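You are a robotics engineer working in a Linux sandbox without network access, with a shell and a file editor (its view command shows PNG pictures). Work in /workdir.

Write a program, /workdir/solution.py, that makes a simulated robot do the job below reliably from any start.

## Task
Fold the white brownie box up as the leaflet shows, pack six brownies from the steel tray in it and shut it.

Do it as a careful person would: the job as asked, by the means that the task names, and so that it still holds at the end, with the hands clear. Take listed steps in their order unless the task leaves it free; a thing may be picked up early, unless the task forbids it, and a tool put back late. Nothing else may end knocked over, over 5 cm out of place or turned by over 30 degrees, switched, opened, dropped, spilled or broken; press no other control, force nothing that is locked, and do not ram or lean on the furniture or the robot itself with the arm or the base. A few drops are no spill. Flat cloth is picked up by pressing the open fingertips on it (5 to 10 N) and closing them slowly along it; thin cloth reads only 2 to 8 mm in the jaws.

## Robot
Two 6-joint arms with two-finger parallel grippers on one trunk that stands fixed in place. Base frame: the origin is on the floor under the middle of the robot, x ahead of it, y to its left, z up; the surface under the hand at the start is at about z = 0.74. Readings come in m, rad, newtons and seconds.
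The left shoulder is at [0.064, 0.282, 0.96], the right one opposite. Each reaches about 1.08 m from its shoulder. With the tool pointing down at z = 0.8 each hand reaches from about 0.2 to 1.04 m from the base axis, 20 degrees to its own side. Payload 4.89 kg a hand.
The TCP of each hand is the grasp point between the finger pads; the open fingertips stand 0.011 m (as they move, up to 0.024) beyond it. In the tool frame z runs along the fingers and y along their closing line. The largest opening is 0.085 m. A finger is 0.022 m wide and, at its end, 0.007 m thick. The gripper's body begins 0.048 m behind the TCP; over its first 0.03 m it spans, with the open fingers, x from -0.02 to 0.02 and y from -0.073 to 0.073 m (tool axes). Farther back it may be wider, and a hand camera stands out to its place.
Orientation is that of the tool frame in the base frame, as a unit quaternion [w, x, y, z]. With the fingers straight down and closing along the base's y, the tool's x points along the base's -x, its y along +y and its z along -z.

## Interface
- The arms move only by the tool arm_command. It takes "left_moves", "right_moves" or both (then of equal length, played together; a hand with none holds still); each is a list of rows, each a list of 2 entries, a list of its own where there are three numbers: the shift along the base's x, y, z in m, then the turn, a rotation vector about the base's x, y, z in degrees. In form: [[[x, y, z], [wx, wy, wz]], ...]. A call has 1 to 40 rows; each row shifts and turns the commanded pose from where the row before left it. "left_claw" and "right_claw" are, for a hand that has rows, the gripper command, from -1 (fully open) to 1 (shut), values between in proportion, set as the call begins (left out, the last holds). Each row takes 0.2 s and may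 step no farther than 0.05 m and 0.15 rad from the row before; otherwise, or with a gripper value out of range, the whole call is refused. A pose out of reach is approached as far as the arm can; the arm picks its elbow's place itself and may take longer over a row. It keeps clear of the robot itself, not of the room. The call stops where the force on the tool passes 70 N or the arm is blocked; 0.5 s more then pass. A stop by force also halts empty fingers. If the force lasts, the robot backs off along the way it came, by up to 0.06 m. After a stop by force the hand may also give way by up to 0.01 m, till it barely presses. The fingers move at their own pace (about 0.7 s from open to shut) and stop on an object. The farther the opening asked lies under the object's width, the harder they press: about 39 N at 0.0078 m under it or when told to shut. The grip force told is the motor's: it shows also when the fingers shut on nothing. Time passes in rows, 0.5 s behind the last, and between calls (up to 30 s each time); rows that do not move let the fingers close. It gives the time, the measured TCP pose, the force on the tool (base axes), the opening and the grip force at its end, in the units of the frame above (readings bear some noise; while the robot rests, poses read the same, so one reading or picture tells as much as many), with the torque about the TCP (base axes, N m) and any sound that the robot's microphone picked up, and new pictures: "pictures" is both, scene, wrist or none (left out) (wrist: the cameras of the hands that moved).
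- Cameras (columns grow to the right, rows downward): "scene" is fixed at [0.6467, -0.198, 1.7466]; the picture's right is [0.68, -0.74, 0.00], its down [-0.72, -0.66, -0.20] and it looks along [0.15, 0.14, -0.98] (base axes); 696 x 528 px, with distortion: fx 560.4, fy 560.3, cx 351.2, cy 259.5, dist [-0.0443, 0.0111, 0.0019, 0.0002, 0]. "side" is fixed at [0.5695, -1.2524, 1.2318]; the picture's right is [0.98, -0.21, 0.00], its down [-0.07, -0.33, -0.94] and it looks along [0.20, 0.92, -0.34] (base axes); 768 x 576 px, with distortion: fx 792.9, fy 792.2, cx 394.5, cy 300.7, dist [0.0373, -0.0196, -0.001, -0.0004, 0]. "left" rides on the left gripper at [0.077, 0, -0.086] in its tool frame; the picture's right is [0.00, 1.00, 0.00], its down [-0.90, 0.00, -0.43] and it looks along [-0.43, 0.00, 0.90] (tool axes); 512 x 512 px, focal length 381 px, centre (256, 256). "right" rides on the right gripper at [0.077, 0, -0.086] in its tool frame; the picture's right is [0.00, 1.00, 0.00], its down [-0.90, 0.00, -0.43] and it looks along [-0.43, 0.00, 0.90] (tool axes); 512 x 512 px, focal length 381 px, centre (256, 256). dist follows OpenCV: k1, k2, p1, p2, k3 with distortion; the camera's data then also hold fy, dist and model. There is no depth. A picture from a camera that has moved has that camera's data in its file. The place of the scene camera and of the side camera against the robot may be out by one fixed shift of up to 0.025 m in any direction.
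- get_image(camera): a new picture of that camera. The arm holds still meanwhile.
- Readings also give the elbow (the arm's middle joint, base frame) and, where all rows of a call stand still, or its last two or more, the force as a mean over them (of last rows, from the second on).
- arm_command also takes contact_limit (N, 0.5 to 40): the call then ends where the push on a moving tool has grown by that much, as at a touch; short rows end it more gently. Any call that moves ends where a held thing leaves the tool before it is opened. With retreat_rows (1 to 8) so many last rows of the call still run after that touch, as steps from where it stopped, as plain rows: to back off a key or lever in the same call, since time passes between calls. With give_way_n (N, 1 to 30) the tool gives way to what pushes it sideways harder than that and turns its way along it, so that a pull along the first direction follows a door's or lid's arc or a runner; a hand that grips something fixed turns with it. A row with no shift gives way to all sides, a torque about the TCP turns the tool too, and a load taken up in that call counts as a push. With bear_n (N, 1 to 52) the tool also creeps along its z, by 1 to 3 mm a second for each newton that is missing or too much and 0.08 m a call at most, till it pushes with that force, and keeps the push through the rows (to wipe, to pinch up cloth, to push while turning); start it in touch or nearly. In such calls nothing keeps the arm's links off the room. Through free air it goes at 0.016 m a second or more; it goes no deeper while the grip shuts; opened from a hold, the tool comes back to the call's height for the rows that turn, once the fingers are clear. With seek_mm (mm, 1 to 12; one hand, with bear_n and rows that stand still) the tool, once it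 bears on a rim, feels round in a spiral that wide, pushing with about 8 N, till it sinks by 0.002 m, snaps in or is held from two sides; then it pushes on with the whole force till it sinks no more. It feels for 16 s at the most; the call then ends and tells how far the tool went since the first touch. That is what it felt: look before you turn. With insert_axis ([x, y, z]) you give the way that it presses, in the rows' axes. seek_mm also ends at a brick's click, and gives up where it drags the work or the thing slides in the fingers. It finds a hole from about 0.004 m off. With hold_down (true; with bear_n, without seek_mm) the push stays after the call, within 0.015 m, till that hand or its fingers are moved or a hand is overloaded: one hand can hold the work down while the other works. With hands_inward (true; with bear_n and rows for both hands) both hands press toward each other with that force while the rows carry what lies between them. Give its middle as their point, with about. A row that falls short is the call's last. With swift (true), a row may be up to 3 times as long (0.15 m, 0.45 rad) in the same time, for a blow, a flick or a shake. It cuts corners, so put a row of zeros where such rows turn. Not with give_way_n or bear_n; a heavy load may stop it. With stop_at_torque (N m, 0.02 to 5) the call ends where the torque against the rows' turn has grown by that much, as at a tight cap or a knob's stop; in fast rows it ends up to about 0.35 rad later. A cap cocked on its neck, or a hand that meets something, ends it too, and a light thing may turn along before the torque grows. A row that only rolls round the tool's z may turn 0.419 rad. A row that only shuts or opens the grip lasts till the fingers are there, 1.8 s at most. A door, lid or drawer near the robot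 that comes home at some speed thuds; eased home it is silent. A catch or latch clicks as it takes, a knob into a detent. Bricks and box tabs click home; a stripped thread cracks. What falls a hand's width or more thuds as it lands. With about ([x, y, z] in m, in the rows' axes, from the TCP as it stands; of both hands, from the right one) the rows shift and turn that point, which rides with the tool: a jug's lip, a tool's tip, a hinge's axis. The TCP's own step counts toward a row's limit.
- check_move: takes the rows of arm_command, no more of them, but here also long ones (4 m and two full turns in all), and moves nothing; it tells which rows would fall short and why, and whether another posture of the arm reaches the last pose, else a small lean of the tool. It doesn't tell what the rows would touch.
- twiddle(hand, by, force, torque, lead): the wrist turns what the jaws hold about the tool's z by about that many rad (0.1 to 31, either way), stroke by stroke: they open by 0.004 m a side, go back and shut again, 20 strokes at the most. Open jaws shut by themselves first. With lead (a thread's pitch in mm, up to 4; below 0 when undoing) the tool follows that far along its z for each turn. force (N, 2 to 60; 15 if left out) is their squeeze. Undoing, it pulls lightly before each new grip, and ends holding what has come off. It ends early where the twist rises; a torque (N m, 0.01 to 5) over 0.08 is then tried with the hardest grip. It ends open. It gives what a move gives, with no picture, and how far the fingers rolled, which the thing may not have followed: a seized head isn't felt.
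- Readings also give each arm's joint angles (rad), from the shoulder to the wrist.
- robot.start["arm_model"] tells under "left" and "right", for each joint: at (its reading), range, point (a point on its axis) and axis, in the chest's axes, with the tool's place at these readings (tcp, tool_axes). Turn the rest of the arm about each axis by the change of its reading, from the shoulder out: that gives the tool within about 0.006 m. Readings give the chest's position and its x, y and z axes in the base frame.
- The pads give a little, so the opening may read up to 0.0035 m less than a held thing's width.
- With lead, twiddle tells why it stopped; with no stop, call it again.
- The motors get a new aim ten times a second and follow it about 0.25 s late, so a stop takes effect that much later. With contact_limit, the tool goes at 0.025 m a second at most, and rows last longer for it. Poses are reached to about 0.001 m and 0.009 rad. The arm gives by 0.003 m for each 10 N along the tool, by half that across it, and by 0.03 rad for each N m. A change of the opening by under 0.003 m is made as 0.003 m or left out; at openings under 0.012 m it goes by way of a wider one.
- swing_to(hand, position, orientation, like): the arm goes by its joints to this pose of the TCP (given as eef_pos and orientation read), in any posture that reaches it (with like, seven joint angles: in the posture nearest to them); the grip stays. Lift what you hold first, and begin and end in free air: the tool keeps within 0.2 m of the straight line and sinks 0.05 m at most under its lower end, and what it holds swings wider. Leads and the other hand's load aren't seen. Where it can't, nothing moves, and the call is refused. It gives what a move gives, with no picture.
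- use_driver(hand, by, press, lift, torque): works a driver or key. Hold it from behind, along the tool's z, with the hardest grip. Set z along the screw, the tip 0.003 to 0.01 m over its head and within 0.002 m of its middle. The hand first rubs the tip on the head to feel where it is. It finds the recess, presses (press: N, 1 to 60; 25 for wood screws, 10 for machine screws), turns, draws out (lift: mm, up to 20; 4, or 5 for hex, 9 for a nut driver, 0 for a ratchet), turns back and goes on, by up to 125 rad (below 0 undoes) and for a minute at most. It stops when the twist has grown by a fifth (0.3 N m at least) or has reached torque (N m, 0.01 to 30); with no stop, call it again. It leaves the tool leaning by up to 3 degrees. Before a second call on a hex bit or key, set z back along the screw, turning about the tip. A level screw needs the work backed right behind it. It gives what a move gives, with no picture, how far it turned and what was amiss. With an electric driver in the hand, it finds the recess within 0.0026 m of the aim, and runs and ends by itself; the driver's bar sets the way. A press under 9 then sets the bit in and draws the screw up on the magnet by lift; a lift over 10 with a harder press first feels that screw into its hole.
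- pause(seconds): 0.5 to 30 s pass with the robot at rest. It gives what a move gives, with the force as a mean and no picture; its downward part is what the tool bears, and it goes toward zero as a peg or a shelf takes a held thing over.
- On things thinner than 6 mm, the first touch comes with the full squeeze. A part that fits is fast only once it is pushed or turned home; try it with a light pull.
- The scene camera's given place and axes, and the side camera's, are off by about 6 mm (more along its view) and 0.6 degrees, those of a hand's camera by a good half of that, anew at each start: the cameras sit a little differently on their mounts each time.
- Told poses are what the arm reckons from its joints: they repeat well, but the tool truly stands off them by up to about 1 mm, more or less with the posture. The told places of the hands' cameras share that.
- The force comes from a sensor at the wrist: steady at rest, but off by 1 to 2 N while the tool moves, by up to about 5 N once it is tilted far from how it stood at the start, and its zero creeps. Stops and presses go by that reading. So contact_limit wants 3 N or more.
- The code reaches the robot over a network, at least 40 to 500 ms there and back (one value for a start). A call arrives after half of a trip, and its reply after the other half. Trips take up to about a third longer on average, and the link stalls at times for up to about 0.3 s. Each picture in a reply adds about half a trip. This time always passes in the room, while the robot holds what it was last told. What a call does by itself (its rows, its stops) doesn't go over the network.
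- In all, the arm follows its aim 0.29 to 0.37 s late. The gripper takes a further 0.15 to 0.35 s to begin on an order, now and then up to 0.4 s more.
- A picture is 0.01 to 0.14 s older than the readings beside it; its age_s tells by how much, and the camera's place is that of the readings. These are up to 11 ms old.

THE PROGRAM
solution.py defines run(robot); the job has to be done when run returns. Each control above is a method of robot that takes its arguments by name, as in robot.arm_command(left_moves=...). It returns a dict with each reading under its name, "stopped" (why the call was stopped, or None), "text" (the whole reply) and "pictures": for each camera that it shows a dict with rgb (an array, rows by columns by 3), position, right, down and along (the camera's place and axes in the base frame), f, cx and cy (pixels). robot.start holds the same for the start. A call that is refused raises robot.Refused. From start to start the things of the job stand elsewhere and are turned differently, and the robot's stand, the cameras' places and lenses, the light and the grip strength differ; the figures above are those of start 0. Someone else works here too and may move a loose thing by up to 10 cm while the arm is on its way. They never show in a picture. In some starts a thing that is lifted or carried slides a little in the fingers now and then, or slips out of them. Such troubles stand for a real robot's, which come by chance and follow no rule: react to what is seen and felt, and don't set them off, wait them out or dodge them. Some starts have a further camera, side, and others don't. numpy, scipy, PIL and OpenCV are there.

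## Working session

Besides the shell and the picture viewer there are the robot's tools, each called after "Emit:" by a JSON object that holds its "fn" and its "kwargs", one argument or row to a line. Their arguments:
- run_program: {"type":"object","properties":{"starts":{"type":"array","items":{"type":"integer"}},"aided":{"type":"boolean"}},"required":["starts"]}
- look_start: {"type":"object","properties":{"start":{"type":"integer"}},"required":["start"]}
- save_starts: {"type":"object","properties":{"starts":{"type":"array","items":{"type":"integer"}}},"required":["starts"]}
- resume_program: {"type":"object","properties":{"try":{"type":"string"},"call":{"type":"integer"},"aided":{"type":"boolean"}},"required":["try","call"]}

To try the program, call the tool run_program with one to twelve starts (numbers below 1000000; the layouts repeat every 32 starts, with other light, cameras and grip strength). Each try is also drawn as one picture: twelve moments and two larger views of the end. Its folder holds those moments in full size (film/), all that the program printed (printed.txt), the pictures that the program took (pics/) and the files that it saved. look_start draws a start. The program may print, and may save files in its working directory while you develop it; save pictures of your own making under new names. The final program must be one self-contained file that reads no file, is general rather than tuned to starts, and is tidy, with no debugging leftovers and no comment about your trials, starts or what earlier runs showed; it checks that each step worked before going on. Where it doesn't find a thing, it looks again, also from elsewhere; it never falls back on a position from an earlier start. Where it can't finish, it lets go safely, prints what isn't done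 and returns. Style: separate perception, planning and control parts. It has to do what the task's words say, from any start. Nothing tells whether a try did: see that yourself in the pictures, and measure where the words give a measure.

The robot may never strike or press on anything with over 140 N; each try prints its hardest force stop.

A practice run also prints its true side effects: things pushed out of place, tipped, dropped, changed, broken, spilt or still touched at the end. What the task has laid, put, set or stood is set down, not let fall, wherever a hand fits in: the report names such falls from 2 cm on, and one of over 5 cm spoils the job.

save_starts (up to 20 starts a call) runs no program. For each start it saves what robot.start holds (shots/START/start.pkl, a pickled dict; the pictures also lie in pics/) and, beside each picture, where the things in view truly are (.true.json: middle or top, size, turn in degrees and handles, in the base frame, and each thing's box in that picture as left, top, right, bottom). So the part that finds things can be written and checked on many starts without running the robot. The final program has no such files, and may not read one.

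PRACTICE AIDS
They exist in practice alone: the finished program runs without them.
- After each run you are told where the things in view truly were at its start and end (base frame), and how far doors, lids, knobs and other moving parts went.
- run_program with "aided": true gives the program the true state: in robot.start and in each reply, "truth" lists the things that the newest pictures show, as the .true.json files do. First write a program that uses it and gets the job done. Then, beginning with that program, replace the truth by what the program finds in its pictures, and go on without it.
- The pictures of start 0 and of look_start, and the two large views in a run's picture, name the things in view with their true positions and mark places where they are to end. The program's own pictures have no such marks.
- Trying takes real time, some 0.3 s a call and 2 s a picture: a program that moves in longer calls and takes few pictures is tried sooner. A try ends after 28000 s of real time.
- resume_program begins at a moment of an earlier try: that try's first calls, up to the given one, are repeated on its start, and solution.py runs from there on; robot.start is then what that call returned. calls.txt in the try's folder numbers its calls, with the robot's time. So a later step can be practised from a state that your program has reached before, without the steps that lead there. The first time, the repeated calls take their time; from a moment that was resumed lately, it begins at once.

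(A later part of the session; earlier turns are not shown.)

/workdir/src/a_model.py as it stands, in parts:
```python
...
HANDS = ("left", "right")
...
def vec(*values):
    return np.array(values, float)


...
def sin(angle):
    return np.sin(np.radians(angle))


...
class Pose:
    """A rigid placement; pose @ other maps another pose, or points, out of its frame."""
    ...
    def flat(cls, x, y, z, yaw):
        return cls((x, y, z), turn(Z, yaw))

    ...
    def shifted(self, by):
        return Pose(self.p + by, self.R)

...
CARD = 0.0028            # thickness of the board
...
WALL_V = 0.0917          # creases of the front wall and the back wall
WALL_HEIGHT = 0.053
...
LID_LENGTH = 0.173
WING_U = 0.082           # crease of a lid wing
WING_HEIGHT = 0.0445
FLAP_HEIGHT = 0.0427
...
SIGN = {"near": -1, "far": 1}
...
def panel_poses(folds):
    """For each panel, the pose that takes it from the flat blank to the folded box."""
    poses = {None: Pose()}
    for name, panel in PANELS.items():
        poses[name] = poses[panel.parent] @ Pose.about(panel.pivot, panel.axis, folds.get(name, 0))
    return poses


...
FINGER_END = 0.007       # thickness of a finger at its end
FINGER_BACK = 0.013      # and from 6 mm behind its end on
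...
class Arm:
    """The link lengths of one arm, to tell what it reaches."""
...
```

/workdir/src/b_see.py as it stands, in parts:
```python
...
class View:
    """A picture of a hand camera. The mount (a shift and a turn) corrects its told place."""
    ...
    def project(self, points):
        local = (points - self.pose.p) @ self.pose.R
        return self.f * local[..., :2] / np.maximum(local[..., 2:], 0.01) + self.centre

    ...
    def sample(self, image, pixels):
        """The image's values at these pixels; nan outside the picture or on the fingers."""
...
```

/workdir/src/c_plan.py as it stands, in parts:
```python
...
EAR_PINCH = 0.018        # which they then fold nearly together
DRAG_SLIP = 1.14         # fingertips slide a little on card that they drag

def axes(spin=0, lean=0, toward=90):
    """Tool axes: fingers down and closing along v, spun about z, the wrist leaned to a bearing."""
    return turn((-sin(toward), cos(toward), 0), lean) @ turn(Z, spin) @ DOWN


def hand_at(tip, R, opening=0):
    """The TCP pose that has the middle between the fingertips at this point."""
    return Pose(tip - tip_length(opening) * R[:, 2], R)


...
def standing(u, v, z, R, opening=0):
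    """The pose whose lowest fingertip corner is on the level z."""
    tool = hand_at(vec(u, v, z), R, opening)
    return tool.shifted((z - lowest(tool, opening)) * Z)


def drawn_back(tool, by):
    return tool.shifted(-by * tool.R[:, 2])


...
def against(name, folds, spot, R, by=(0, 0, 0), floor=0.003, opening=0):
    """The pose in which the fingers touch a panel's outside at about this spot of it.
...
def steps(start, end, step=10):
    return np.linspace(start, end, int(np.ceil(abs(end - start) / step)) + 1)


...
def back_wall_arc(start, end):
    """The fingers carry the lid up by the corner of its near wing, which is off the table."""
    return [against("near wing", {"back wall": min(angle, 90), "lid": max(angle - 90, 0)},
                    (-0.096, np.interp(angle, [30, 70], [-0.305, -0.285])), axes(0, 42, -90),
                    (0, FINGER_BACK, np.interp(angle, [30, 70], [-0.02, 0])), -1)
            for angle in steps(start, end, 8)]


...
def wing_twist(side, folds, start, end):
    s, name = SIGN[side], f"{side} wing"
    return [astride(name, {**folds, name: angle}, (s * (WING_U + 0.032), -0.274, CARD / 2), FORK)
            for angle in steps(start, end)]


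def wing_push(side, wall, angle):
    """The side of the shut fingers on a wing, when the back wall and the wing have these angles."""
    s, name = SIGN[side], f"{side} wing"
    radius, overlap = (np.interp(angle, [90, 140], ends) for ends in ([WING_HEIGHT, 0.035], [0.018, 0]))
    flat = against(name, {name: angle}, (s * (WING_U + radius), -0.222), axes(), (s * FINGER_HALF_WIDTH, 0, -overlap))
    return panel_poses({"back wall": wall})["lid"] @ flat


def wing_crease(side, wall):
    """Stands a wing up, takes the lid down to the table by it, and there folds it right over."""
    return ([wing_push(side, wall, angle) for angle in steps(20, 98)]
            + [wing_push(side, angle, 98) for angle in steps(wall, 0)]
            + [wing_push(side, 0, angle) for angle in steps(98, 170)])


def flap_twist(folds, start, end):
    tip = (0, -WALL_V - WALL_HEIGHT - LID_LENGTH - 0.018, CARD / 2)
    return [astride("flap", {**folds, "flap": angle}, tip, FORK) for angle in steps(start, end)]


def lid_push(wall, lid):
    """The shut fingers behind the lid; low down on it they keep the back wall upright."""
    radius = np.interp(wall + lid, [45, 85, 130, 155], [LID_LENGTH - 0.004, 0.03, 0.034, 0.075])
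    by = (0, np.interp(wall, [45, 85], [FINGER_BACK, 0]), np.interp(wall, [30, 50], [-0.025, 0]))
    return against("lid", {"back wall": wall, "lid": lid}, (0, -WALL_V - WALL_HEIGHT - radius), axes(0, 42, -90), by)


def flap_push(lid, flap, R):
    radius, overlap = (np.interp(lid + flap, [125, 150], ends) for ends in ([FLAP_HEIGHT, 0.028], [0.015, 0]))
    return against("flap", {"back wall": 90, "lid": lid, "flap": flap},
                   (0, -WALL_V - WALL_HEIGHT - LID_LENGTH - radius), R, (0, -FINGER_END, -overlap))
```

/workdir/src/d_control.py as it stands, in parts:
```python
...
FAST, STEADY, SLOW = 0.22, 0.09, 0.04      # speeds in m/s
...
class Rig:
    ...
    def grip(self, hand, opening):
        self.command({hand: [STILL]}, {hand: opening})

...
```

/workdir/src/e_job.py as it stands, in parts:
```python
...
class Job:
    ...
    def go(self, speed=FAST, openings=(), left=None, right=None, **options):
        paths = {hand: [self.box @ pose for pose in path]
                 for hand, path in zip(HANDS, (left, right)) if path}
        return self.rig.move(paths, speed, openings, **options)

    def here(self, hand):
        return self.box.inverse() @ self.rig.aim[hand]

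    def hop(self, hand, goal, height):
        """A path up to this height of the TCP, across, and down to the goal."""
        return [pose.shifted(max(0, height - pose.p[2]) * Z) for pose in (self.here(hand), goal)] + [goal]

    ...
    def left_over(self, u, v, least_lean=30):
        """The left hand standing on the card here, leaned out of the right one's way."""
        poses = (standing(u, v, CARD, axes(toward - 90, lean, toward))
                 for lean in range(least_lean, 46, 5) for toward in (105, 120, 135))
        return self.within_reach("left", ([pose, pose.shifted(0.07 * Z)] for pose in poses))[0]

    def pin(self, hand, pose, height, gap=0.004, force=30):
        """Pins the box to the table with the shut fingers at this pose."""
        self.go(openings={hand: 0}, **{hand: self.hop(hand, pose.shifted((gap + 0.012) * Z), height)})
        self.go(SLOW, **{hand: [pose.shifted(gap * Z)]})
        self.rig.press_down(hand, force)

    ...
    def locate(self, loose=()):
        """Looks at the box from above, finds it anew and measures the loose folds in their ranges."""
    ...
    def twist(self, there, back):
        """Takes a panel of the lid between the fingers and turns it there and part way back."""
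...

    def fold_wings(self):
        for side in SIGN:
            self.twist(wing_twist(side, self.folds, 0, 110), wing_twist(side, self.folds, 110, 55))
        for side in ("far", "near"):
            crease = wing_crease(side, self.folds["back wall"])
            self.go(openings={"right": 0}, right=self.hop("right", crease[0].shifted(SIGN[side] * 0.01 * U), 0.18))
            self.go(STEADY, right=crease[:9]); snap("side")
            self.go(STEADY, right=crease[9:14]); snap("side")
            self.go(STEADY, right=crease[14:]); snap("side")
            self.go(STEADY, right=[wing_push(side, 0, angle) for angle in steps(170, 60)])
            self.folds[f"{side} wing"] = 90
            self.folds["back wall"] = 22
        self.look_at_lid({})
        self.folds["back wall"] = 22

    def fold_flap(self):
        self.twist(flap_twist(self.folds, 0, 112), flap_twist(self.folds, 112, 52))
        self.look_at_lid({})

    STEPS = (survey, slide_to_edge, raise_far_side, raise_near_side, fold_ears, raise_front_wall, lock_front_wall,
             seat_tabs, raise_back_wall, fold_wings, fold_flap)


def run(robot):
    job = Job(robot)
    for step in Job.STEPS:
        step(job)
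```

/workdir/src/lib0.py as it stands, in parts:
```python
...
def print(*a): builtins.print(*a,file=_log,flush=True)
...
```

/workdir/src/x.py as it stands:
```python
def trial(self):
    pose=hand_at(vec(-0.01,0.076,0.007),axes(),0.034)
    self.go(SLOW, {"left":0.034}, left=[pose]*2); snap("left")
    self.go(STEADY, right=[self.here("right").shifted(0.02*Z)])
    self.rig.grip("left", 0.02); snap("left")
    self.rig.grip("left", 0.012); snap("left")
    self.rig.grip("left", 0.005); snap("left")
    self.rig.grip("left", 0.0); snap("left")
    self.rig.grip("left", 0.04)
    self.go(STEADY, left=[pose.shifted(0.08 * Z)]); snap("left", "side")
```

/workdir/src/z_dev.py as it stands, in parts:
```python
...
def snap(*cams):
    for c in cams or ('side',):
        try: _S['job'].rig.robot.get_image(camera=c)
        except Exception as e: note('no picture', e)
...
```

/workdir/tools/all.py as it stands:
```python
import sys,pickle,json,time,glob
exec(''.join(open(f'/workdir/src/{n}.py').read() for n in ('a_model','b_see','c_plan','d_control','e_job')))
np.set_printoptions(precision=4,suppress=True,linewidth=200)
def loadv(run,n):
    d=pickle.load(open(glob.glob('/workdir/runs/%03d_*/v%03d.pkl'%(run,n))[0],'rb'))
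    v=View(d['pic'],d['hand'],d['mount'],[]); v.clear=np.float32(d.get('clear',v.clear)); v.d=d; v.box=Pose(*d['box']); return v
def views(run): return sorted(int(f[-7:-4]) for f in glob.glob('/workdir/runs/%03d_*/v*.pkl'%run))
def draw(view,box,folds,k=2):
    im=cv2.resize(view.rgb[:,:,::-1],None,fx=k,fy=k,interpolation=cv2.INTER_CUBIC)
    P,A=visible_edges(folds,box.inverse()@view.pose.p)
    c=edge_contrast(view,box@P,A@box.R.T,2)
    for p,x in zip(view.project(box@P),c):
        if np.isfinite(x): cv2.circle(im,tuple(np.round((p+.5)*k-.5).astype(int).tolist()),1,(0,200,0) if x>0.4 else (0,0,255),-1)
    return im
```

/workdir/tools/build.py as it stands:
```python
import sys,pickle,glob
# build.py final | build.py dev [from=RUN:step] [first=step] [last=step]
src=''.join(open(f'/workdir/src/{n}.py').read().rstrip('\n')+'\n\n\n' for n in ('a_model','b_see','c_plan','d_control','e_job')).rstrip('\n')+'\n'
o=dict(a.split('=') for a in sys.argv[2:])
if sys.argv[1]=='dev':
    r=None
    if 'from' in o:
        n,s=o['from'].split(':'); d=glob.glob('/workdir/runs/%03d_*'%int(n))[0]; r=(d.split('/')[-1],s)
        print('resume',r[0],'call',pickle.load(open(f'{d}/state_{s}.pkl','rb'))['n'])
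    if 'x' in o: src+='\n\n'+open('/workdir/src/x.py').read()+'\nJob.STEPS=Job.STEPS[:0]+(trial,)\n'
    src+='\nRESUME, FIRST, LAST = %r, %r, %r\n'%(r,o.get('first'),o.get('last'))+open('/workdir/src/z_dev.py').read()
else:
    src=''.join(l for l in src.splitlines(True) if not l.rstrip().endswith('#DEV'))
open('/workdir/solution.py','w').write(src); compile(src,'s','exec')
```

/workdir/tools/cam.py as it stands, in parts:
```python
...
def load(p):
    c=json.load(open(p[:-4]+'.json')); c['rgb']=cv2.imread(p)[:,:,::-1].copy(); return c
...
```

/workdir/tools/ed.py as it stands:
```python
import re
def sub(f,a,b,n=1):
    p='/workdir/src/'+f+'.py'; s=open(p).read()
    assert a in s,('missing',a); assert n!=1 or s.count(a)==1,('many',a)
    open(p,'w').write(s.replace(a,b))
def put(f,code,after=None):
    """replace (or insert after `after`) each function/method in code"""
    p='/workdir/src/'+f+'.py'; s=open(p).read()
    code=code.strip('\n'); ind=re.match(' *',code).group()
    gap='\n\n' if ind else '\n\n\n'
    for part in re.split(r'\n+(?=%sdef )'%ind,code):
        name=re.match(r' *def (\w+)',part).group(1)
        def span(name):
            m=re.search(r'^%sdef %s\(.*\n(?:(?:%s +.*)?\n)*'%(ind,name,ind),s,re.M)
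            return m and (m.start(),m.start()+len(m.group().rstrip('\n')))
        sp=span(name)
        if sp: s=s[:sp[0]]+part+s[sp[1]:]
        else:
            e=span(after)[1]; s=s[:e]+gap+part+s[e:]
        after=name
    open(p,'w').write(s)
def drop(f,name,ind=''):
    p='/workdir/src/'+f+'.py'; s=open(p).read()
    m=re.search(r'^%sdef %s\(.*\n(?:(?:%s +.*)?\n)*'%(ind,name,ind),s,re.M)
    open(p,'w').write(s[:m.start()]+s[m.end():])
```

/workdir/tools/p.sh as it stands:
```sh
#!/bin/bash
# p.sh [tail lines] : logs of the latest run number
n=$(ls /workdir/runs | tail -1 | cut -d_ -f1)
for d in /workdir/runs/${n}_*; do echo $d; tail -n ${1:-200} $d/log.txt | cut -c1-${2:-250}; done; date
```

View /workdir/view/a.png

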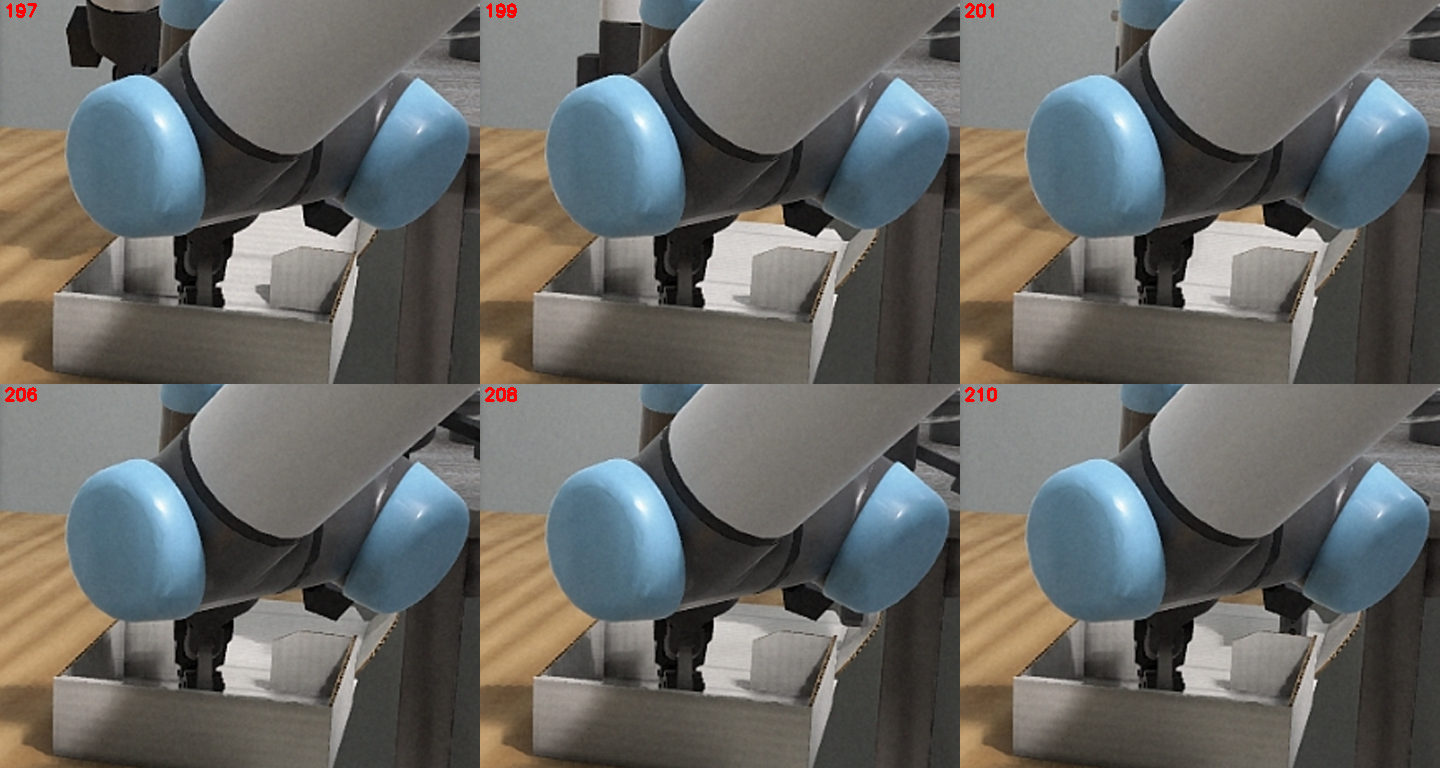

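```bash
cd /workdir && cat > /tmp/e.py <<'EOF'
exec(open('/workdir/tools/ed.py').read())
sub('c_plan','for angle in steps(98, 170)])','for angle in steps(98, 178)])')
drop('c_plan','lid_push'); drop('c_plan','flap_push')
put('c_plan','''
def flap_lift(flap, wall):
    """The shut fingers under the bent flap, by which they lift the lid."""
    radius, overlap = (np.interp(wall + flap, [40, 60], ends) for ends in ([FLAP_HEIGHT, 0.022], [0.022, 0.004]))
    return against("flap", {"back wall": wall, "flap": flap}, (0, LID_END - radius), BEHIND, (0, FINGER_BACK, -overlap))

def lid_push(angle):
    """The shut fingers behind the lid; low down on it they keep the back wall upright."""
    radius = np.interp(angle, [45, 85], [LID_LENGTH - 0.02, 0.018])
    by = (0, np.interp(angle, [90, 138], [FINGER_END, 0]), 0)
    folds = {"back wall": min(angle, 90), "lid": max(angle - 90, 0)}
    return against("lid", folds, (0, LID_START - radius), BEHIND, by)

def lid_clasp(angle):
    """One open finger on the lid, when it is folded so far, and the other behind the back wall."""
    radius = CLASP * BEHIND[1, 1] / sin(angle)
    tip = panel_poses({"back wall": 90, "lid": angle})["lid"] @ vec(0, LID_START - radius, 0)
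    return hand_at(tip - CLASP / 2 * BEHIND[:, 1], BEHIND, CLASP)

def flap_tuck(lid, flap, R):
    folds = {"back wall": 90, "lid": lid, "flap": flap}
    return against("flap", folds, (0, LID_END - 0.02), R, (0, -FINGER_END, 0))
''',after='flap_twist')
sub('a_model','WING_U = ','LID_START = -WALL_V - WALL_HEIGHT\nLID_END = LID_START - LID_LENGTH\nWING_U = ')
sub('c_plan','(0, -WALL_V - WALL_HEIGHT - LID_LENGTH - 0.018, CARD / 2)','(0, LID_END - 0.018, CARD / 2)')
sub('c_plan','DRAG_SLIP =','CLASP = 0.06             # and round the corner of lid and back wall\nDRAG_SLIP =')
sub('c_plan','''def hand_at(''','''BEHIND = axes(0, 42, -90)


def hand_at(''')
sub('c_plan',"[-0.305, -0.285])), axes(0, 42, -90),","[-0.305, -0.285])), BEHIND,")
drop('e_job','fold_flap','    ')
put('e_job','''
    def fold_wings(self):
        for side in SIGN:
            self.twist(wing_twist(side, self.folds, 0, 110), wing_twist(side, self.folds, 110, 55))
        self.twist(flap_twist(self.folds, 0, 115), flap_twist(self.folds, 115, 60))

    def crease_wings(self):
        for side in ("far", "near"):
            crease = wing_crease(side, self.folds["back wall"])
            self.go(openings={"right": 0}, right=self.hop("right", crease[0].shifted(SIGN[side] * 0.01 * U), 0.18))
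            self.go(STEADY, right=crease)
            self.go(STEADY, right=[wing_push(side, 0, angle) for angle in steps(178, 70)])
            self.folds[f"{side} wing"] = 90
            self.folds["back wall"] = 0
        self.locate({"flap": (20, 100), "near wing": (40, 120), "far wing": (40, 120)})

    def lift_lid(self):
        flap = self.folds["flap"]
        self.pin("left", self.left_over(0, WALL_V - 0.002).shifted(WALL_HEIGHT * Z), 0.1, force=12)
        lift = [flap_lift(flap, wall) for wall in steps(0, 90, 6)]
        self.go(openings={"right": 0}, right=self.hop("right", lift[0].shifted(-0.03 * V), 0.1))
        self.go(STEADY, right=lift[:5]); snap('scene')
        self.go(STEADY, right=lift[5:]); snap('scene')
        self.go(STEADY, right=lift[:1:-1])
        self.go(STEADY, right=[self.here("right").shifted(-0.04 * V)])

    def lower_lid(self):
        push = [lid_push(angle) for angle in steps(8, 138, 5)]
        self.go(STEADY, right=[push[0].shifted(-0.05 * V)] + push[:8])
        self.go(STEADY, right=push[8:17])
        for pose in push[17::3]:
            self.go(SLOW, right=[pose])
        snap()
        self.rig.grip("right", CLASP)
        self.go(SLOW, right=[lid_clasp(angle) for angle in (56, 60, 66)]); snap()

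    def tuck_flap(self):
        R = axes(0, 35, 90)
        self.go(STEADY, left=[self.here("left").shifted(0.004 * Z), self.here("left").shifted(0.05 * V + 0.01 * Z)])
        self.go(STEADY, left=self.hop("left", flap_tuck(62, 40, R), 0.17))
        for flap in (60, 75, 90, 110):
            self.go(SLOW, left=[flap_tuck(66, flap, R)])
        snap()
        for lid in (72, 76, 80):
            self.go(SLOW, left=[flap_tuck(lid, 110, R)], right=[lid_clasp(lid)])
        snap()
        self.go(SLOW, left=[self.here("left").shifted(0.015 * V + 0.003 * Z)]); snap()

    def press_lid(self):
        top = standing(0, 0.06, WALL_HEIGHT + CARD, axes(0, 35, 90))
        self.go(STEADY, left=self.hop("left", top.shifted(0.035 * Z), 0.13))
        for z in (0.02, 0.01, 0.004, 0, -0.002):
            self.go(SLOW, left=[top.shifted(z * Z)])
        self.go(STEADY, right=[drawn_back(self.here("right"), 0.08)])
        self.go(STEADY, left=[top.shifted(0.1 * Z)]); snap()
        self.rig.robot.pause(seconds=5)
        self.go(STEADY, left=[top.shifted(0.2 * Z)]); snap()
''',after='fold_wings')
sub('e_job','fold_wings, fold_flap)','fold_wings, crease_wings, lift_lid, lower_lid, tuck_flap, press_lid)')
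EOF
python3 /tmp/e.py && python3 tools/build.py dev from=31:fold_wings
```

```text
resume 031_start19 call 142
```

Emit:
{"fn": "resume_program", "kwargs": {
  "try": "031_start19",
  "call": 142,
  "aided": true
}}

```text
start 19: the program ran to its end; ended at 405 s after 72 calls; force stops 0; side effects: brownie box lid is still touched; picture: runs/034_start19/film.png
truly, at the start (base frame, m): white brownie box middle [0.846, -0.151, 0.741], turned 146.0 degrees; brownie middle [0.712, 0.121, 0.753], turned -87.0 degrees; white brownie box inside top [0.845, -0.152, 0.743], turned 146.0 degrees; brownie middle [0.709, 0.181, 0.753], turned -90.0 degrees; brownie middle [0.844, 0.188, 0.753], turned -87.0 degrees; brownie middle [0.776, 0.185, 0.753], turned -84.0 degrees; brownie middle [0.78, 0.125, 0.753], turned -90.0 degrees; brownie middle [0.848, 0.128, 0.753], turned -84.0 degrees; white brownie box right lid wing middle [0.629, -0.288, 0.741], turned to 0.0 degrees (shut 90.0, open 0.0); white brownie box right back ear middle [0.687, -0.185, 0.741], turned to 0.0 degrees (shut 90.0, open 0.0); white brownie box lid middle [0.717, -0.342, 0.741], turned to 0.0 degrees (shut 90.0, open 0.0); white brownie box lid flap middle [0.656, -0.432, 0.741], turned to 0.0 degrees (shut 90.0, open 0.0); steel tray middle [0.778, 0.155, 0.745], turned -87.0 degrees; white brownie box back wall middle [0.78, -0.249, 0.741], turned to -0.0 degrees (shut 90.0, open 0.0); white brownie box right side middle [0.752, -0.087, 0.741], turned to 0.0 degrees (shut 90.0, open 0.0); white brownie box left lid wing middle [0.8, -0.403, 0.741], turned to 0.0 degrees (shut 90.0, open 0.0)
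truly, at the end (base frame, m): white brownie box middle [0.642, -0.057, 0.742], turned -180.0 degrees; brownie middle [0.712, 0.121, 0.753], turned -87.0 degrees; white brownie box inside top [0.642, -0.058, 0.743], turned -180.0 degrees; brownie middle [0.709, 0.181, 0.753], turned -90.0 degrees; brownie middle [0.844, 0.188, 0.753], turned -87.0 degrees; brownie middle [0.776, 0.185, 0.753], turned -84.0 degrees; brownie middle [0.78, 0.125, 0.753], turned -90.0 degrees; brownie middle [0.848, 0.128, 0.753], turned -84.0 degrees; white brownie box lid middle [0.643, -0.234, 0.848], turned to 24.3 degrees (shut 90.0, open 0.0); white brownie box lid flap middle [0.643, -0.272, 0.944], turned to 42.1 degrees (shut 90.0, open 0.0); white brownie box left lid wing middle [0.725, -0.217, 0.861], turned to 90.4 degrees (shut 90.0, open 0.0); white brownie box right lid wing middle [0.561, -0.218, 0.861], turned to 90.0 degrees (shut 90.0, open 0.0); white brownie box back wall middle [0.642, -0.17, 0.757], turned to 36.0 degrees (shut 90.0, open 0.0); white brownie box left back ear middle [0.7, -0.147, 0.768], turned to 85.7 degrees (shut 90.0, open 0.0); white brownie box right back ear middle [0.585, -0.147, 0.768], turned to 85.7 degrees (shut 90.0, open 0.0); white brownie box wall top middle [0.642, 0.032, 0.794], turned to 94.8 degrees (shut 90.0, open 0.0)
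truly, parts that move: white brownie box right lid wing turns from 90 (shut) to 0 (open) degrees: 0 at the start, 0 to 172 on the way, 90 at the end; white brownie box right back ear turns from 90 (shut) to 0 (open) degrees: 0 at the start, 0 to 89.5 on the way, 85.7 at the end; white brownie box lid turns from 90 (shut) to 0 (open) degrees: 0 at the start, -0.2 to 51.4 on the way, 24.3 at the end; white brownie box lid flap turns from 90 (shut) to 0 (open) degrees: 0 at the start, -1.5 to 79.8 on the way, 42.1 at the end; white brownie box back wall turns from 90 (shut) to 0 (open) degrees: -0 at the start, -0 to 87.6 on the way, 36 at the end; white brownie box right side turns from 90 (shut) to 0 (open) degrees: 0 at the start, 0 to 89.8 on the way, 89.8 at the end; white brownie box left lid wing turns from 90 (shut) to 0 (open) degrees: 0 at the start, 0 to 172 on the way, 90.4 at the end; white brownie box left side turns from 90 (shut) to 0 (open) degrees: 89.7 at the start, 89.7 to 89.8 on the way, 89.8 at the end
```

```bash
cd /workdir && tools/p.sh 80 200; python3 tools/crop.py 4 400 0.16 0,0,0.09
```

```text
/workdir/runs/034_start19
== fold_wings after call 142 real 0
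#143 260s twist l:F(-4 1 37) R(-114 -325 130.9) F(2 1 -2) w50.1 B(2 0 0 y0 t0) nbe=84 bw=28 ns=90 fbe=84 fs=90 fw=90 nfe=90 wt=95 iw=84 ffe=90
#144 261s twist R(-113 -272 102.1) F(1 1 -1) w50.1
#145 263s twist R(-113 -272 101.8) F(1 1 -2) w5.6
#146 271s twist R(-100 -259 124.1) F(4 2 -2) w3.2 g25 nlw=55
#147 272s twist R(-100 -259 125.0) F(2 1 -2) w16.0 nlw=53
#148 274s twist R(-101 -312 154.3) F(2 2 -1) w16.0
#149 277s twist R(114 -324 130.9) F(1 0 -2) w50.1
#150 278s twist R(114 -272 101.5) F(1 1 -2) w50.1
#151 280s twist R(114 -272 101.8) F(1 0 -2) w5.6 B(2 -1 0 y0 t0)
#152 288s twist R(99 -260 124.2) F(-1 -1 -1) w3.2 g25 bw=30 flw=55
#153 289s twist R(100 -260 124.0) F(2 1 -2) w16.0
#154 290s twist R(100 -312 154.2) F(2 1 -2) w16.0
#155 293s twist R(-0 -378 160.6) F(2 1 -1) w50.1
#156 294s twist R(1 -325 131.9) F(1 0 -2) w50.1
#157 296s twist R(0 -326 132.0) F(1 1 -2) w5.2
#158 304s twist R(0 -290 152.9) F(-0 1 1) w4.8 lid=2 lf=56 bw=28
#159 306s twist R(1 -290 153.6) F(-1 0 1) w16.0 lf=55
#160 307s twist R(0 -291 213.2) F(-1 1 0) w16.0
== crease_wings after call 160 real 99
#161 310s crease_wings R(145 -193 87.0) F(-0 1 2) w0.0
#162 316s crease_wings R(59 -222 31.5) F(2 1 8) w0.0 lid=-0 bw=0 flw=172
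#163 319s crease_wings R(109 -223 48.5) F(-1 1 1) w0.0 flw=90
#164 322s crease_wings R(-145 -222 26.5) F(-1 0 1) w0.0
#165 326s crease_wings R(-58 -222 31.2) F(-6 -0 8) w0.0 B(3 -1 0 y0 t0) nlw=172
#166 330s crease_wings R(-109 -222 48.9) F(0 0 0) w0.0 nlw=90
#167 331s locate R(-110 -222 95.6) F(-0 0 0) w0.0
#168 333s locate R(-26 -79 300.0) F(-0 -0 0) w84.8
   match 0.85 [ 0.6443 -0.167 ] 0.7 err [ 0.3 -1. ]
   match 0.84 [ 0.6443 -0.167 ] 0.7 err [ 0.3 -1. ]
   fold flap 74 (0.49)
   fold near wing 97 (0.45)
   fold far wing 87 (0.82)
== lift_lid after call 169 real 149
#170 335s pin L(-5 101 76.6) F(-0 -5 5) w0.0 B(-2 13 1 y0 t0)
#171 336s pin L(-5 101 76.4) F(-6 -1 28) w0.0 B(-2 13 0 y0 t0)
#172 338s pin L(-5 101 76.5) F(-2 -3 12) w0.0
#173 343s lift_lid R(-0 -377 29.6) F(1 1 -1) w0.0
#174 345s lift_lid R(-1 -319 121.4) F(1 1 -1) w0.0 B(-2 13 1 y0 t0) lid=2
#176 350s lift_lid R(0 -97 250.7) F(-0 -0 2) w0.0 B(-2 13 0 y0 t0) lid=14 lf=80
#178 357s lift_lid R(0 -335 75.5) F(1 1 -0) w0.0 lid=1 lf=54
#179 358s lift_lid R(0 -376 75.8) F(1 1 -1) w0.0
== lower_lid after call 179 real 199
#180 362s lower_lid R(-0 -270 148.0) F(1 0 -1) w0.0 B(-2 13 1 y0 t0) lid=6
#181 366s lower_lid R(1 -117 85.6) F(1 -1 1) w0.0 B(-2 14 0 y0 t0) nbe=88 lid=40 bw=63 fbe=88
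#182 367s lower_lid R(1 -114 86.1) F(2 -1 -0) w0.0 bw=65
#183 368s lower_lid R(-0 -107 86.8) F(2 -1 0) w0.0 bw=71
#184 369s lower_lid R(-0 -102 87.2) F(-0 -1 0) w0.0 bw=75
#185 370s lower_lid R(0 -95 86.2) F(-0 -1 2) w0.0 bw=82
#187 372s lower_lid R(0 -95 85.3) F(1 -0 -0) w60.1 B(-2 14 1 y0 t0) bw=85
#188 373s lower_lid R(-0 -84 74.8) F(-2 -4 14) w62.4 g7 B(-2 14 0 y0 t0) lid=51 bw=88
== tuck_flap after call 189 real 231
#190 375s tuck_flap L(-5 152 79.4) F(-0 -2 -1) w0.0 r:F(1 0 -1) B(-2 108 1 y-1 t0) lid=27 bw=44
#191 378s tuck_flap L(-0 101 152.0) F(0 -2 -1) w0.0
#192 379s tuck_flap L(0 103 129.1) F(-0 -3 -1) w0.0 B(-2 109 1 y-1 t0)
#193 380s tuck_flap L(-0 99 126.2) F(-0 -2 -1) w0.0
#194 381s tuck_flap L(0 95 123.1) F(-0 -2 -1) w0.0
#195 382s tuck_flap L(0 89 119.9) F(0 -2 -2) w0.0
#197 383s tuck_flap L(-0 94 103.2) F(-0 -2 -1) w0.0 R(0 -82 64.9) F(1 0 -0) w60.1 nbe=86 fbe=86
#198 384s tuck_flap L(-0 97 91.8) F(-0 -3 -1) w0.0 R(-0 -82 60.7) F(1 1 -0) w60.1 bw=42
#199 385s tuck_flap L(-0 98 79.6) F(-0 -2 -1) w0.0 R(-0 -83 57.7) F(1 0 -1) w60.1
#201 386s tuck_flap L(-0 113 82.4) F(0 -3 -2) w0.0 B(-2 110 1 y-1 t0)
== press_lid after call 202 real 253
#203 389s press_lid L(0 74 114.5) F(0 -2 -1) w0.0
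#204 390s press_lid L(0 74 99.5) F(0 -3 -1) w0.0
#205 391s press_lid L(0 74 89.2) F(0 -2 -1) w0.0
#206 392s press_lid L(-0 73 83.0) F(0 -3 -1) w0.0
#207 392s press_lid L(-0 73 80.1) F(0 -3 -1) w0.0
#208 393s press_lid L(-0 75 77.0) F(0 -2 -1) w0.0
#209 395s press_lid R(-0 -136 117.1) F(1 1 -1) w60.1 lid=24 lf=42 bw=36
#210 397s press_lid L(0 74 179.2) F(-0 -2 -2) w0.0
#213 404s press_lid L(0 73 279.6) F(-0 -2 -1) w0.0
== end after call 214
real 281 {'nlw': 90, 'nbe': 86, 'lid': 24, 'lf': 42, 'bw': 36, 'ns': 90, 'flw': 90, 'fbe': 86, 'fs': 90, 'fw': 90, 'nfe': 90, 'wt': 95, 'iw': 84, 'ffe': 90}
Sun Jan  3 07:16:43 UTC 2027
7 pictures
```

View /workdir/view/a.png

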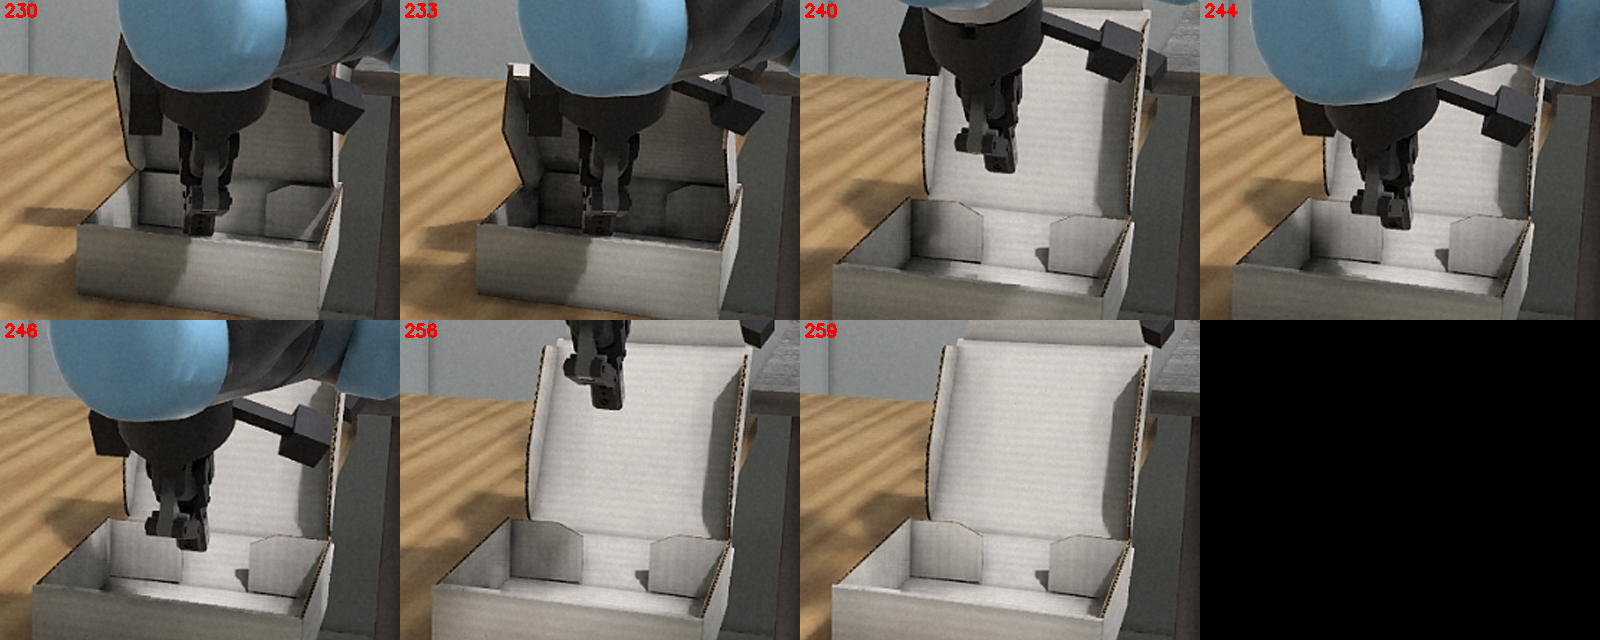

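```bash
cd /workdir && ls shots | tr '\n' ' '; cat tools/table.py tools/t_brownie.py; python3 tools/table.py | head -40
```

```text
0 1 10 11 12 13 14 15 16 17 18 19 2 20 21 22 23 24 25 26 27 28 29 3 30 31 4 5 6 7 8 9 import json,pickle,numpy as np
P={}
for s in range(32):
    d=json.load(open(f'shots/{s}/pics/000_scene.true.json'))['things']
    st=pickle.load(open(f'shots/{s}/start.pkl','rb'))
    T={}
    for x in d: T.setdefault(x['name'],[]).append(x)
    b=T['white brownie box'][0]; t=T.get('steel tray',[{}])[0]; br=T['brownie']
    bc=np.mean([x['centre'] for x in br],0)
    print(s,'box',b['centre'],b['size'],b['yaw'],'tray',t.get('centre'),t.get('yaw'),'n',len(br),bc.round(3),br[0]['size'],len(st['pictures']))
    a=np.radians(b['yaw']); R=np.array([[np.cos(a),-np.sin(a),0],[np.sin(a),np.cos(a),0],[0,0,1]])
    for k,v in T.items():
        v=v[0]
        if 'pivot' in v:
            P.setdefault(k,[]).append(np.r_[R.T@(np.array(v['centre'])-b['centre']),R.T@(np.array(v['pivot'])-b['centre']),R.T@v['axis'],v['now'],v['shut_open'],R.T@(np.array(v.get('handles',[b['centre']])[0])-b['centre'])])
        elif k not in ('brownie','steel tray','white brownie box','white brownie box inside'): print(k,v)
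np.set_printoptions(linewidth=200,suppress=True,precision=4)
for k,v in P.items(): print(k,len(v),np.mean(v,0), np.ptp(np.array(v)[:,9]))
import sys,pickle,json,time
exec(open('/workdir/src/a_model.py').read()+open('/workdir/src/b_see.py').read().replace('        found.append(Pose','        print(round(float(best.max()),2),end=" "); found.append(Pose').replace('    return found','    print("|",round(float(best.max()),2),end=" | "); return found'))
for s in range(32):
    st=pickle.load(open(f'shots/{s}/start.pkl','rb'))
    T=json.load(open(f'shots/{s}/pics/000_scene.true.json'))['things']
    B=[t for t in T if t['name']=='brownie']; br=np.array([t['centre'] for t in B])
    v=View(st['pictures']['left'],'left',0.085,np.zeros(6))
    vis=sum(np.isfinite(v.sample(v.blue,v.project(Pose.flat(*t['centre'][:2],0.744,t['yaw'])@(BROWNIE*[(x,y,1) for x in (-.5,0,.5) for y in (-.5,0,.5)])))).mean()>0.85 for t in B)
    t=time.time(); F=find_brownies(v,0.744,br.mean(0),0.25)
    k=[np.linalg.norm(br[:,:2]-f.p[:2],axis=1).argmin() for f in F]
    d=np.array([f.p[:2]-br[i,:2] for f,i in zip(F,k)]).reshape(-1,2)*1000
    print(s,vis,len(F),np.round(d.mean(0)) if len(F) else '',np.round(d.std(0),1) if len(F) else '',[round(wrap(f.yaw-B[i]['yaw'],90)) for f,i in zip(F,k)],'%.1fs'%(time.time()-t))
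0 box [0.817, -0.154, 0.741] [0.173, 0.183, 0.003] -179.0 tray [0.818, 0.146, 0.745] -93.0 n 6 [0.818 0.146 0.753] [0.036, 0.036, 0.019] 4
1 box [0.841, -0.052, 0.741] [0.173, 0.183, 0.003] 156.0 tray [0.823, 0.242, 0.745] -83.0 n 6 [0.823 0.242 0.753] [0.036, 0.036, 0.019] 4
2 box [0.807, -0.14, 0.741] [0.173, 0.183, 0.003] -173.0 tray None None n 6 [0.88  0.152 0.753] [0.036, 0.036, 0.019] 4
3 box [0.819, -0.061, 0.741] [0.173, 0.183, 0.003] 172.0 tray None None n 6 [0.906 0.204 0.753] [0.036, 0.036, 0.019] 4
4 box [0.801, -0.195, 0.741] [0.173, 0.183, 0.003] -158.0 tray None None n 6 [0.777 0.097 0.753] [0.036, 0.036, 0.019] 4
5 box [0.764, -0.193, 0.741] [0.173, 0.183, 0.003] 173.0 tray [0.747, 0.156, 0.745] -94.0 n 6 [0.747 0.156 0.753] [0.036, 0.036, 0.019] 4
6 box [0.776, -0.094, 0.741] [0.173, 0.183, 0.003] -165.0 tray [0.773, 0.248, 0.745] -81.0 n 6 [0.773 0.248 0.753] [0.036, 0.036, 0.019] 4
7 box [0.775, -0.081, 0.741] [0.173, 0.183, 0.003] -161.0 tray [0.8, 0.209, 0.745] -86.0 n 6 [0.8   0.209 0.753] [0.036, 0.036, 0.019] 4
8 box [0.774, -0.285, 0.741] [0.173, 0.183, 0.003] -156.0 tray None None n 6 [0.739 0.068 0.753] [0.036, 0.036, 0.019] 4
9 box [0.776, -0.175, 0.741] [0.173, 0.183, 0.003] -171.0 tray [0.809, 0.116, 0.745] -73.0 n 6 [0.81  0.116 0.753] [0.036, 0.036, 0.019] 4
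10 box [0.742, -0.234, 0.741] [0.173, 0.183, 0.003] -169.0 tray None None n 6 [0.803 0.106 0.753] [0.036, 0.036, 0.019] 4
11 box [0.831, -0.16, 0.741] [0.173, 0.183, 0.003] 163.0 tray [0.788, 0.141, 0.745] -85.0 n 6 [0.788 0.141 0.753] [0.036, 0.036, 0.019] 4
12 box [0.778, -0.157, 0.741] [0.173, 0.183, 0.003] 169.0 tray None None n 6 [0.819 0.16  0.753] [0.036, 0.036, 0.019] 4
13 box [0.793, -0.082, 0.741] [0.173, 0.183, 0.003] 152.0 tray [0.853, 0.246, 0.745] -93.0 n 6 [0.853 0.246 0.753] [0.036, 0.036, 0.019] 4
14 box [0.782, -0.096, 0.741] [0.173, 0.183, 0.003] 173.0 tray None None n 6 [0.794 0.212 0.753] [0.036, 0.036, 0.019] 4
15 box [0.792, -0.201, 0.741] [0.173, 0.183, 0.003] -165.0 tray [0.819, 0.091, 0.745] -92.0 n 6 [0.819 0.091 0.753] [0.036, 0.036, 0.019] 4
16 box [0.772, -0.211, 0.741] [0.173, 0.183, 0.003] 171.0 tray None None n 6 [0.843 0.138 0.753] [0.036, 0.036, 0.019] 4
17 box [0.84, -0.144, 0.741] [0.173, 0.183, 0.003] -177.0 tray [0.806, 0.15, 0.745] -91.0 n 6 [0.806 0.15  0.753] [0.036, 0.036, 0.019] 4
18 box [0.809, -0.024, 0.741] [0.173, 0.183, 0.003] 175.0 tray None None n 6 [0.848 0.255 0.753] [0.036, 0.036, 0.019] 4
19 box [0.846, -0.151, 0.741] [0.173, 0.183, 0.003] 146.0 tray [0.778, 0.155, 0.745] -87.0 n 6 [0.778 0.155 0.753] [0.036, 0.036, 0.019] 4
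20 box [0.83, -0.157, 0.741] [0.173, 0.183, 0.003] -164.0 tray [0.785, 0.213, 0.745] 88.0 n 6 [0.785 0.213 0.753] [0.036, 0.036, 0.019] 4
21 box [0.806, -0.299, 0.741] [0.173, 0.183, 0.003] 171.0 tray [0.807, 0.055, 0.745] 82.0 n 6 [0.807 0.055 0.753] [0.036, 0.036, 0.019] 4
22 box [0.808, -0.134, 0.741] [0.173, 0.183, 0.003] 155.0 tray None None n 6 [0.833 0.156 0.753] [0.036, 0.036, 0.019] 4
23 box [0.795, -0.19, 0.741] [0.173, 0.183, 0.003] 170.0 tray None None n 6 [0.807 0.152 0.753] [0.036, 0.036, 0.019] 4
24 box [0.832, -0.191, 0.741] [0.173, 0.183, 0.003] -171.0 tray None None n 6 [0.856 0.099 0.753] [0.036, 0.036, 0.019] 4
25 box [0.772, -0.239, 0.741] [0.173, 0.183, 0.003] 145.0 tray None None n 6 [0.772 0.047 0.753] [0.036, 0.036, 0.019] 4
26 box [0.759, -0.096, 0.741] [0.173, 0.183, 0.003] 145.0 tray [0.73, 0.229, 0.745] -92.0 n 6 [0.73  0.229 0.753] [0.036, 0.036, 0.019] 4
27 box [0.768, -0.176, 0.741] [0.173, 0.183, 0.003] 174.0 tray None None n 6 [0.812 0.13  0.753] [0.036, 0.036, 0.019] 4
28 box [0.786, -0.027, 0.741] [0.173, 0.183, 0.003] 170.0 tray [0.754, 0.261, 0.745] 85.0 n 6 [0.754 0.261 0.753] [0.036, 0.036, 0.019] 4
29 box [0.819, -0.196, 0.741] [0.173, 0.183, 0.003] -176.0 tray [0.808, 0.1, 0.745] -85.0 n 6 [0.808 0.1   0.753] [0.036, 0.036, 0.019] 4
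30 box [0.775, -0.167, 0.741] [0.173, 0.183, 0.003] 170.0 tray None None n 6 [0.886 0.104 0.753] [0.036, 0.036, 0.019] 4
31 box [0.767, -0.194, 0.741] [0.173, 0.183, 0.003] 176.0 tray None None n 6 [0.823 0.09  0.753] [0.036, 0.036, 0.019] 4
white brownie box right back ear 32 [ 0.1131  0.1174  0.      0.1139  0.0882  0.      1.0004 -0.0012  0.      0.     90.      0.      0.1089  0.1402  0.    ] 0.0
white brownie box right side 32 [ 0.1132 -0.0001  0.      0.0865 -0.      0.     -0.0012 -1.0004  0.      0.     90.      0.      0.      0.      0.    ] 0.0
white brownie box right lid wing 25 [ 0.1029  0.2347  0.      0.0821  0.2314  0.     -0.0005 -1.      0.      0.     90.      0.      0.1191  0.2471  0.    ] 0.0
white brownie box back wall 31 [ 0.0001  0.1183  0.      0.0001  0.0917  0.      1.0004 -0.0011  0.      0.     90.      0.      0.      0.      0.    ] 0.0
white brownie box right front ear 26 [ 0.1128 -0.1175  0.      0.1136 -0.0883  0.     -1.0006  0.0017  0.      0.     90.      0.      0.1085 -0.1404  0.    ] 0.0
white brownie box lid 22 [ 0.0002  0.2313  0.      0.0001  0.1447  0.      0.9997 -0.0014  0.      0.     90.      0.      0.      0.      0.    ] 0.0
white brownie box front wall 19 [-0.0002 -0.1183  0.     -0.0002 -0.0916  0.     -1.0013  0.0007  0.      0.     90.      0.      0.      0.      0.    ] 0.0
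white brownie box lid flap 9 [ 0.0006  0.3396  0.      0.0005  0.3176  0.      0.9989 -0.0012  0.      0.     90.      0.      0.0006  0.3546  0.    ] 0.0
```

```bash
cd /workdir && cat > tools/layouts.py <<'EOF'
exec(open('/workdir/tools/all.py').read())
L=[]
for s in range(32):
    st=pickle.load(open(f'shots/{s}/start.pkl','rb'))
    T=json.load(open(f'shots/{s}/pics/000_scene.true.json'))['things']
    b=[t for t in T if t['name']=='white brownie box'][0]; box=Pose.flat(*b['centre'][:2],.74,b['yaw']+180)
    br=[(t['centre'][0],t['centre'][1],t['yaw']) for t in T if t['name']=='brownie']
    es=[]
    for c in ('scene','side','left','right'):
        v=View(st['pictures'][c],c,np.zeros(6),[])
        xs=np.arange(.5,.75,.002); ys=box.p[1]+np.arange(-.45,.45,.004)
        g=np.stack(np.broadcast_arrays(xs[:,None],ys,.74),-1)
        w=v.sample(v.log[...,0]-v.log[...,2],v.project(g)); r=w[4:]-w[:-4]
        sc=np.nansum(np.minimum(r,.6),1)/np.maximum(np.isfinite(r).sum(1),40)
        es.append((round(xs[sc.argmax()+2],3),round(float(sc.max()),2)))
    e=np.median([a for a,q in es if q>0.12])
    L.append(dict(s=s,box=(box.p,box.yaw),br=br,edge=e,arms={h:Arm(st,h).__dict__ for h in HANDS}))
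    print(s,'%.3f'%e,[float(a) for a,q in es if q>0.12],'br x %.3f..%.3f y %.3f'%(min(x[0] for x in br),max(x[0] for x in br),min(x[1] for x in br)),np.round(st['chest position'],3))
pickle.dump(L,open('tools/layouts.pkl','wb'))
EOF
python3 tools/layouts.py
```

```text
0 0.600 [0.604, 0.598, 0.6, 0.6] br x 0.749..0.888 y 0.113 [0.   0.   0.96]
1 0.644 [0.658, 0.642, 0.646, 0.642] br x 0.752..0.894 y 0.204 [ 0.   -0.    0.96]
2 0.639 [0.63, 0.64, 0.638, 0.646] br x 0.810..0.951 y 0.116 [-0.    0.    0.96]
3 0.684 [0.688, 0.68] br x 0.836..0.977 y 0.166 [-0.   -0.    0.96]
4 0.636 [0.648, 0.634, 0.632, 0.638] br x 0.704..0.850 y 0.053 [-0.    0.    0.96]
5 0.592 [0.588, 0.596, 0.602, 0.584] br x 0.677..0.817 y 0.121 [0.   0.   0.96]
6 0.593 [0.594, 0.574, 0.598, 0.592] br x 0.701..0.845 y 0.207 [0.   0.   0.96]
7 0.593 [0.594, 0.574, 0.592, 0.594] br x 0.730..0.870 y 0.174 [-0.   -0.    0.96]
8 0.603 [0.604, 0.606, 0.594, 0.602] br x 0.692..0.786 y -0.006 [ 0.   -0.    0.96]
9 0.590 [0.58, 0.586, 0.602, 0.594] br x 0.736..0.883 y 0.068 [0.   0.   0.96]
10 0.594 [0.6, 0.592, 0.588, 0.596] br x 0.733..0.872 y 0.072 [-0.   -0.    0.96]
11 0.644 [0.644, 0.618, 0.644, 0.648] br x 0.717..0.858 y 0.105 [ 0.   -0.    0.96]
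12 0.593 [0.594, 0.606, 0.592, 0.59] br x 0.750..0.888 y 0.128 [0.   0.   0.96]
13 0.645 [0.648, 0.656, 0.642, 0.634] br x 0.783..0.922 y 0.212 [-0.   -0.    0.96]
14 0.593 [0.588, 0.598, 0.592, 0.594] br x 0.725..0.863 y 0.180 [-0.   -0.    0.96]
15 0.596 [0.598, 0.582, 0.598, 0.594] br x 0.750..0.888 y 0.058 [ 0.   -0.    0.96]
16 0.596 [0.61, 0.584, 0.594, 0.598] br x 0.774..0.911 y 0.107 [ 0.   -0.    0.96]
17 0.639 [0.648, 0.632, 0.64, 0.638] br x 0.737..0.875 y 0.118 [ 0.   -0.    0.96]
18 0.634 [0.666, 0.616, 0.632, 0.636] br x 0.779..0.917 y 0.223 [ 0.   -0.    0.96]
19 0.587 [0.582, 0.572, 0.592, 0.592] br x 0.709..0.848 y 0.121 [0.   0.   0.96]
20 0.591 [0.586, 0.564, 0.598, 0.596] br x 0.716..0.855 y 0.180 [-0.   -0.    0.96]
21 0.592 [0.592, 0.59, 0.594, 0.592] br x 0.736..0.879 y 0.016 [-0.    0.    0.96]
22 0.593 [0.596, 0.594, 0.592, 0.592] br x 0.761..0.905 y 0.116 [ 0.   -0.    0.96]
23 0.596 [0.61, 0.596, 0.594] br x 0.739..0.875 y 0.122 [-0.   -0.    0.96]
24 0.639 [0.65, 0.63, 0.634, 0.644] br x 0.784..0.928 y 0.059 [ 0.   -0.    0.96]
25 0.594 [0.596, 0.594, 0.582, 0.594] br x 0.703..0.842 y 0.015 [0.   0.   0.96]
26 0.594 [0.586, 0.594, 0.596] br x 0.661..0.799 y 0.196 [-0.   -0.    0.96]
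27 0.590 [0.576, 0.59, 0.59, 0.602] br x 0.742..0.883 y 0.094 [-0.    0.    0.96]
28 0.589 [0.588, 0.582, 0.594, 0.59] br x 0.684..0.824 y 0.226 [-0.   -0.    0.96]
29 0.639 [0.64, 0.636, 0.64, 0.638] br x 0.737..0.879 y 0.064 [-0.   -0.    0.96]
30 0.640 [0.64, 0.642, 0.632] br x 0.816..0.956 y 0.069 [-0.   -0.    0.96]
31 0.646 [0.648, 0.612, 0.646] br x 0.753..0.893 y 0.056 [-0.   -0.    0.96]
```

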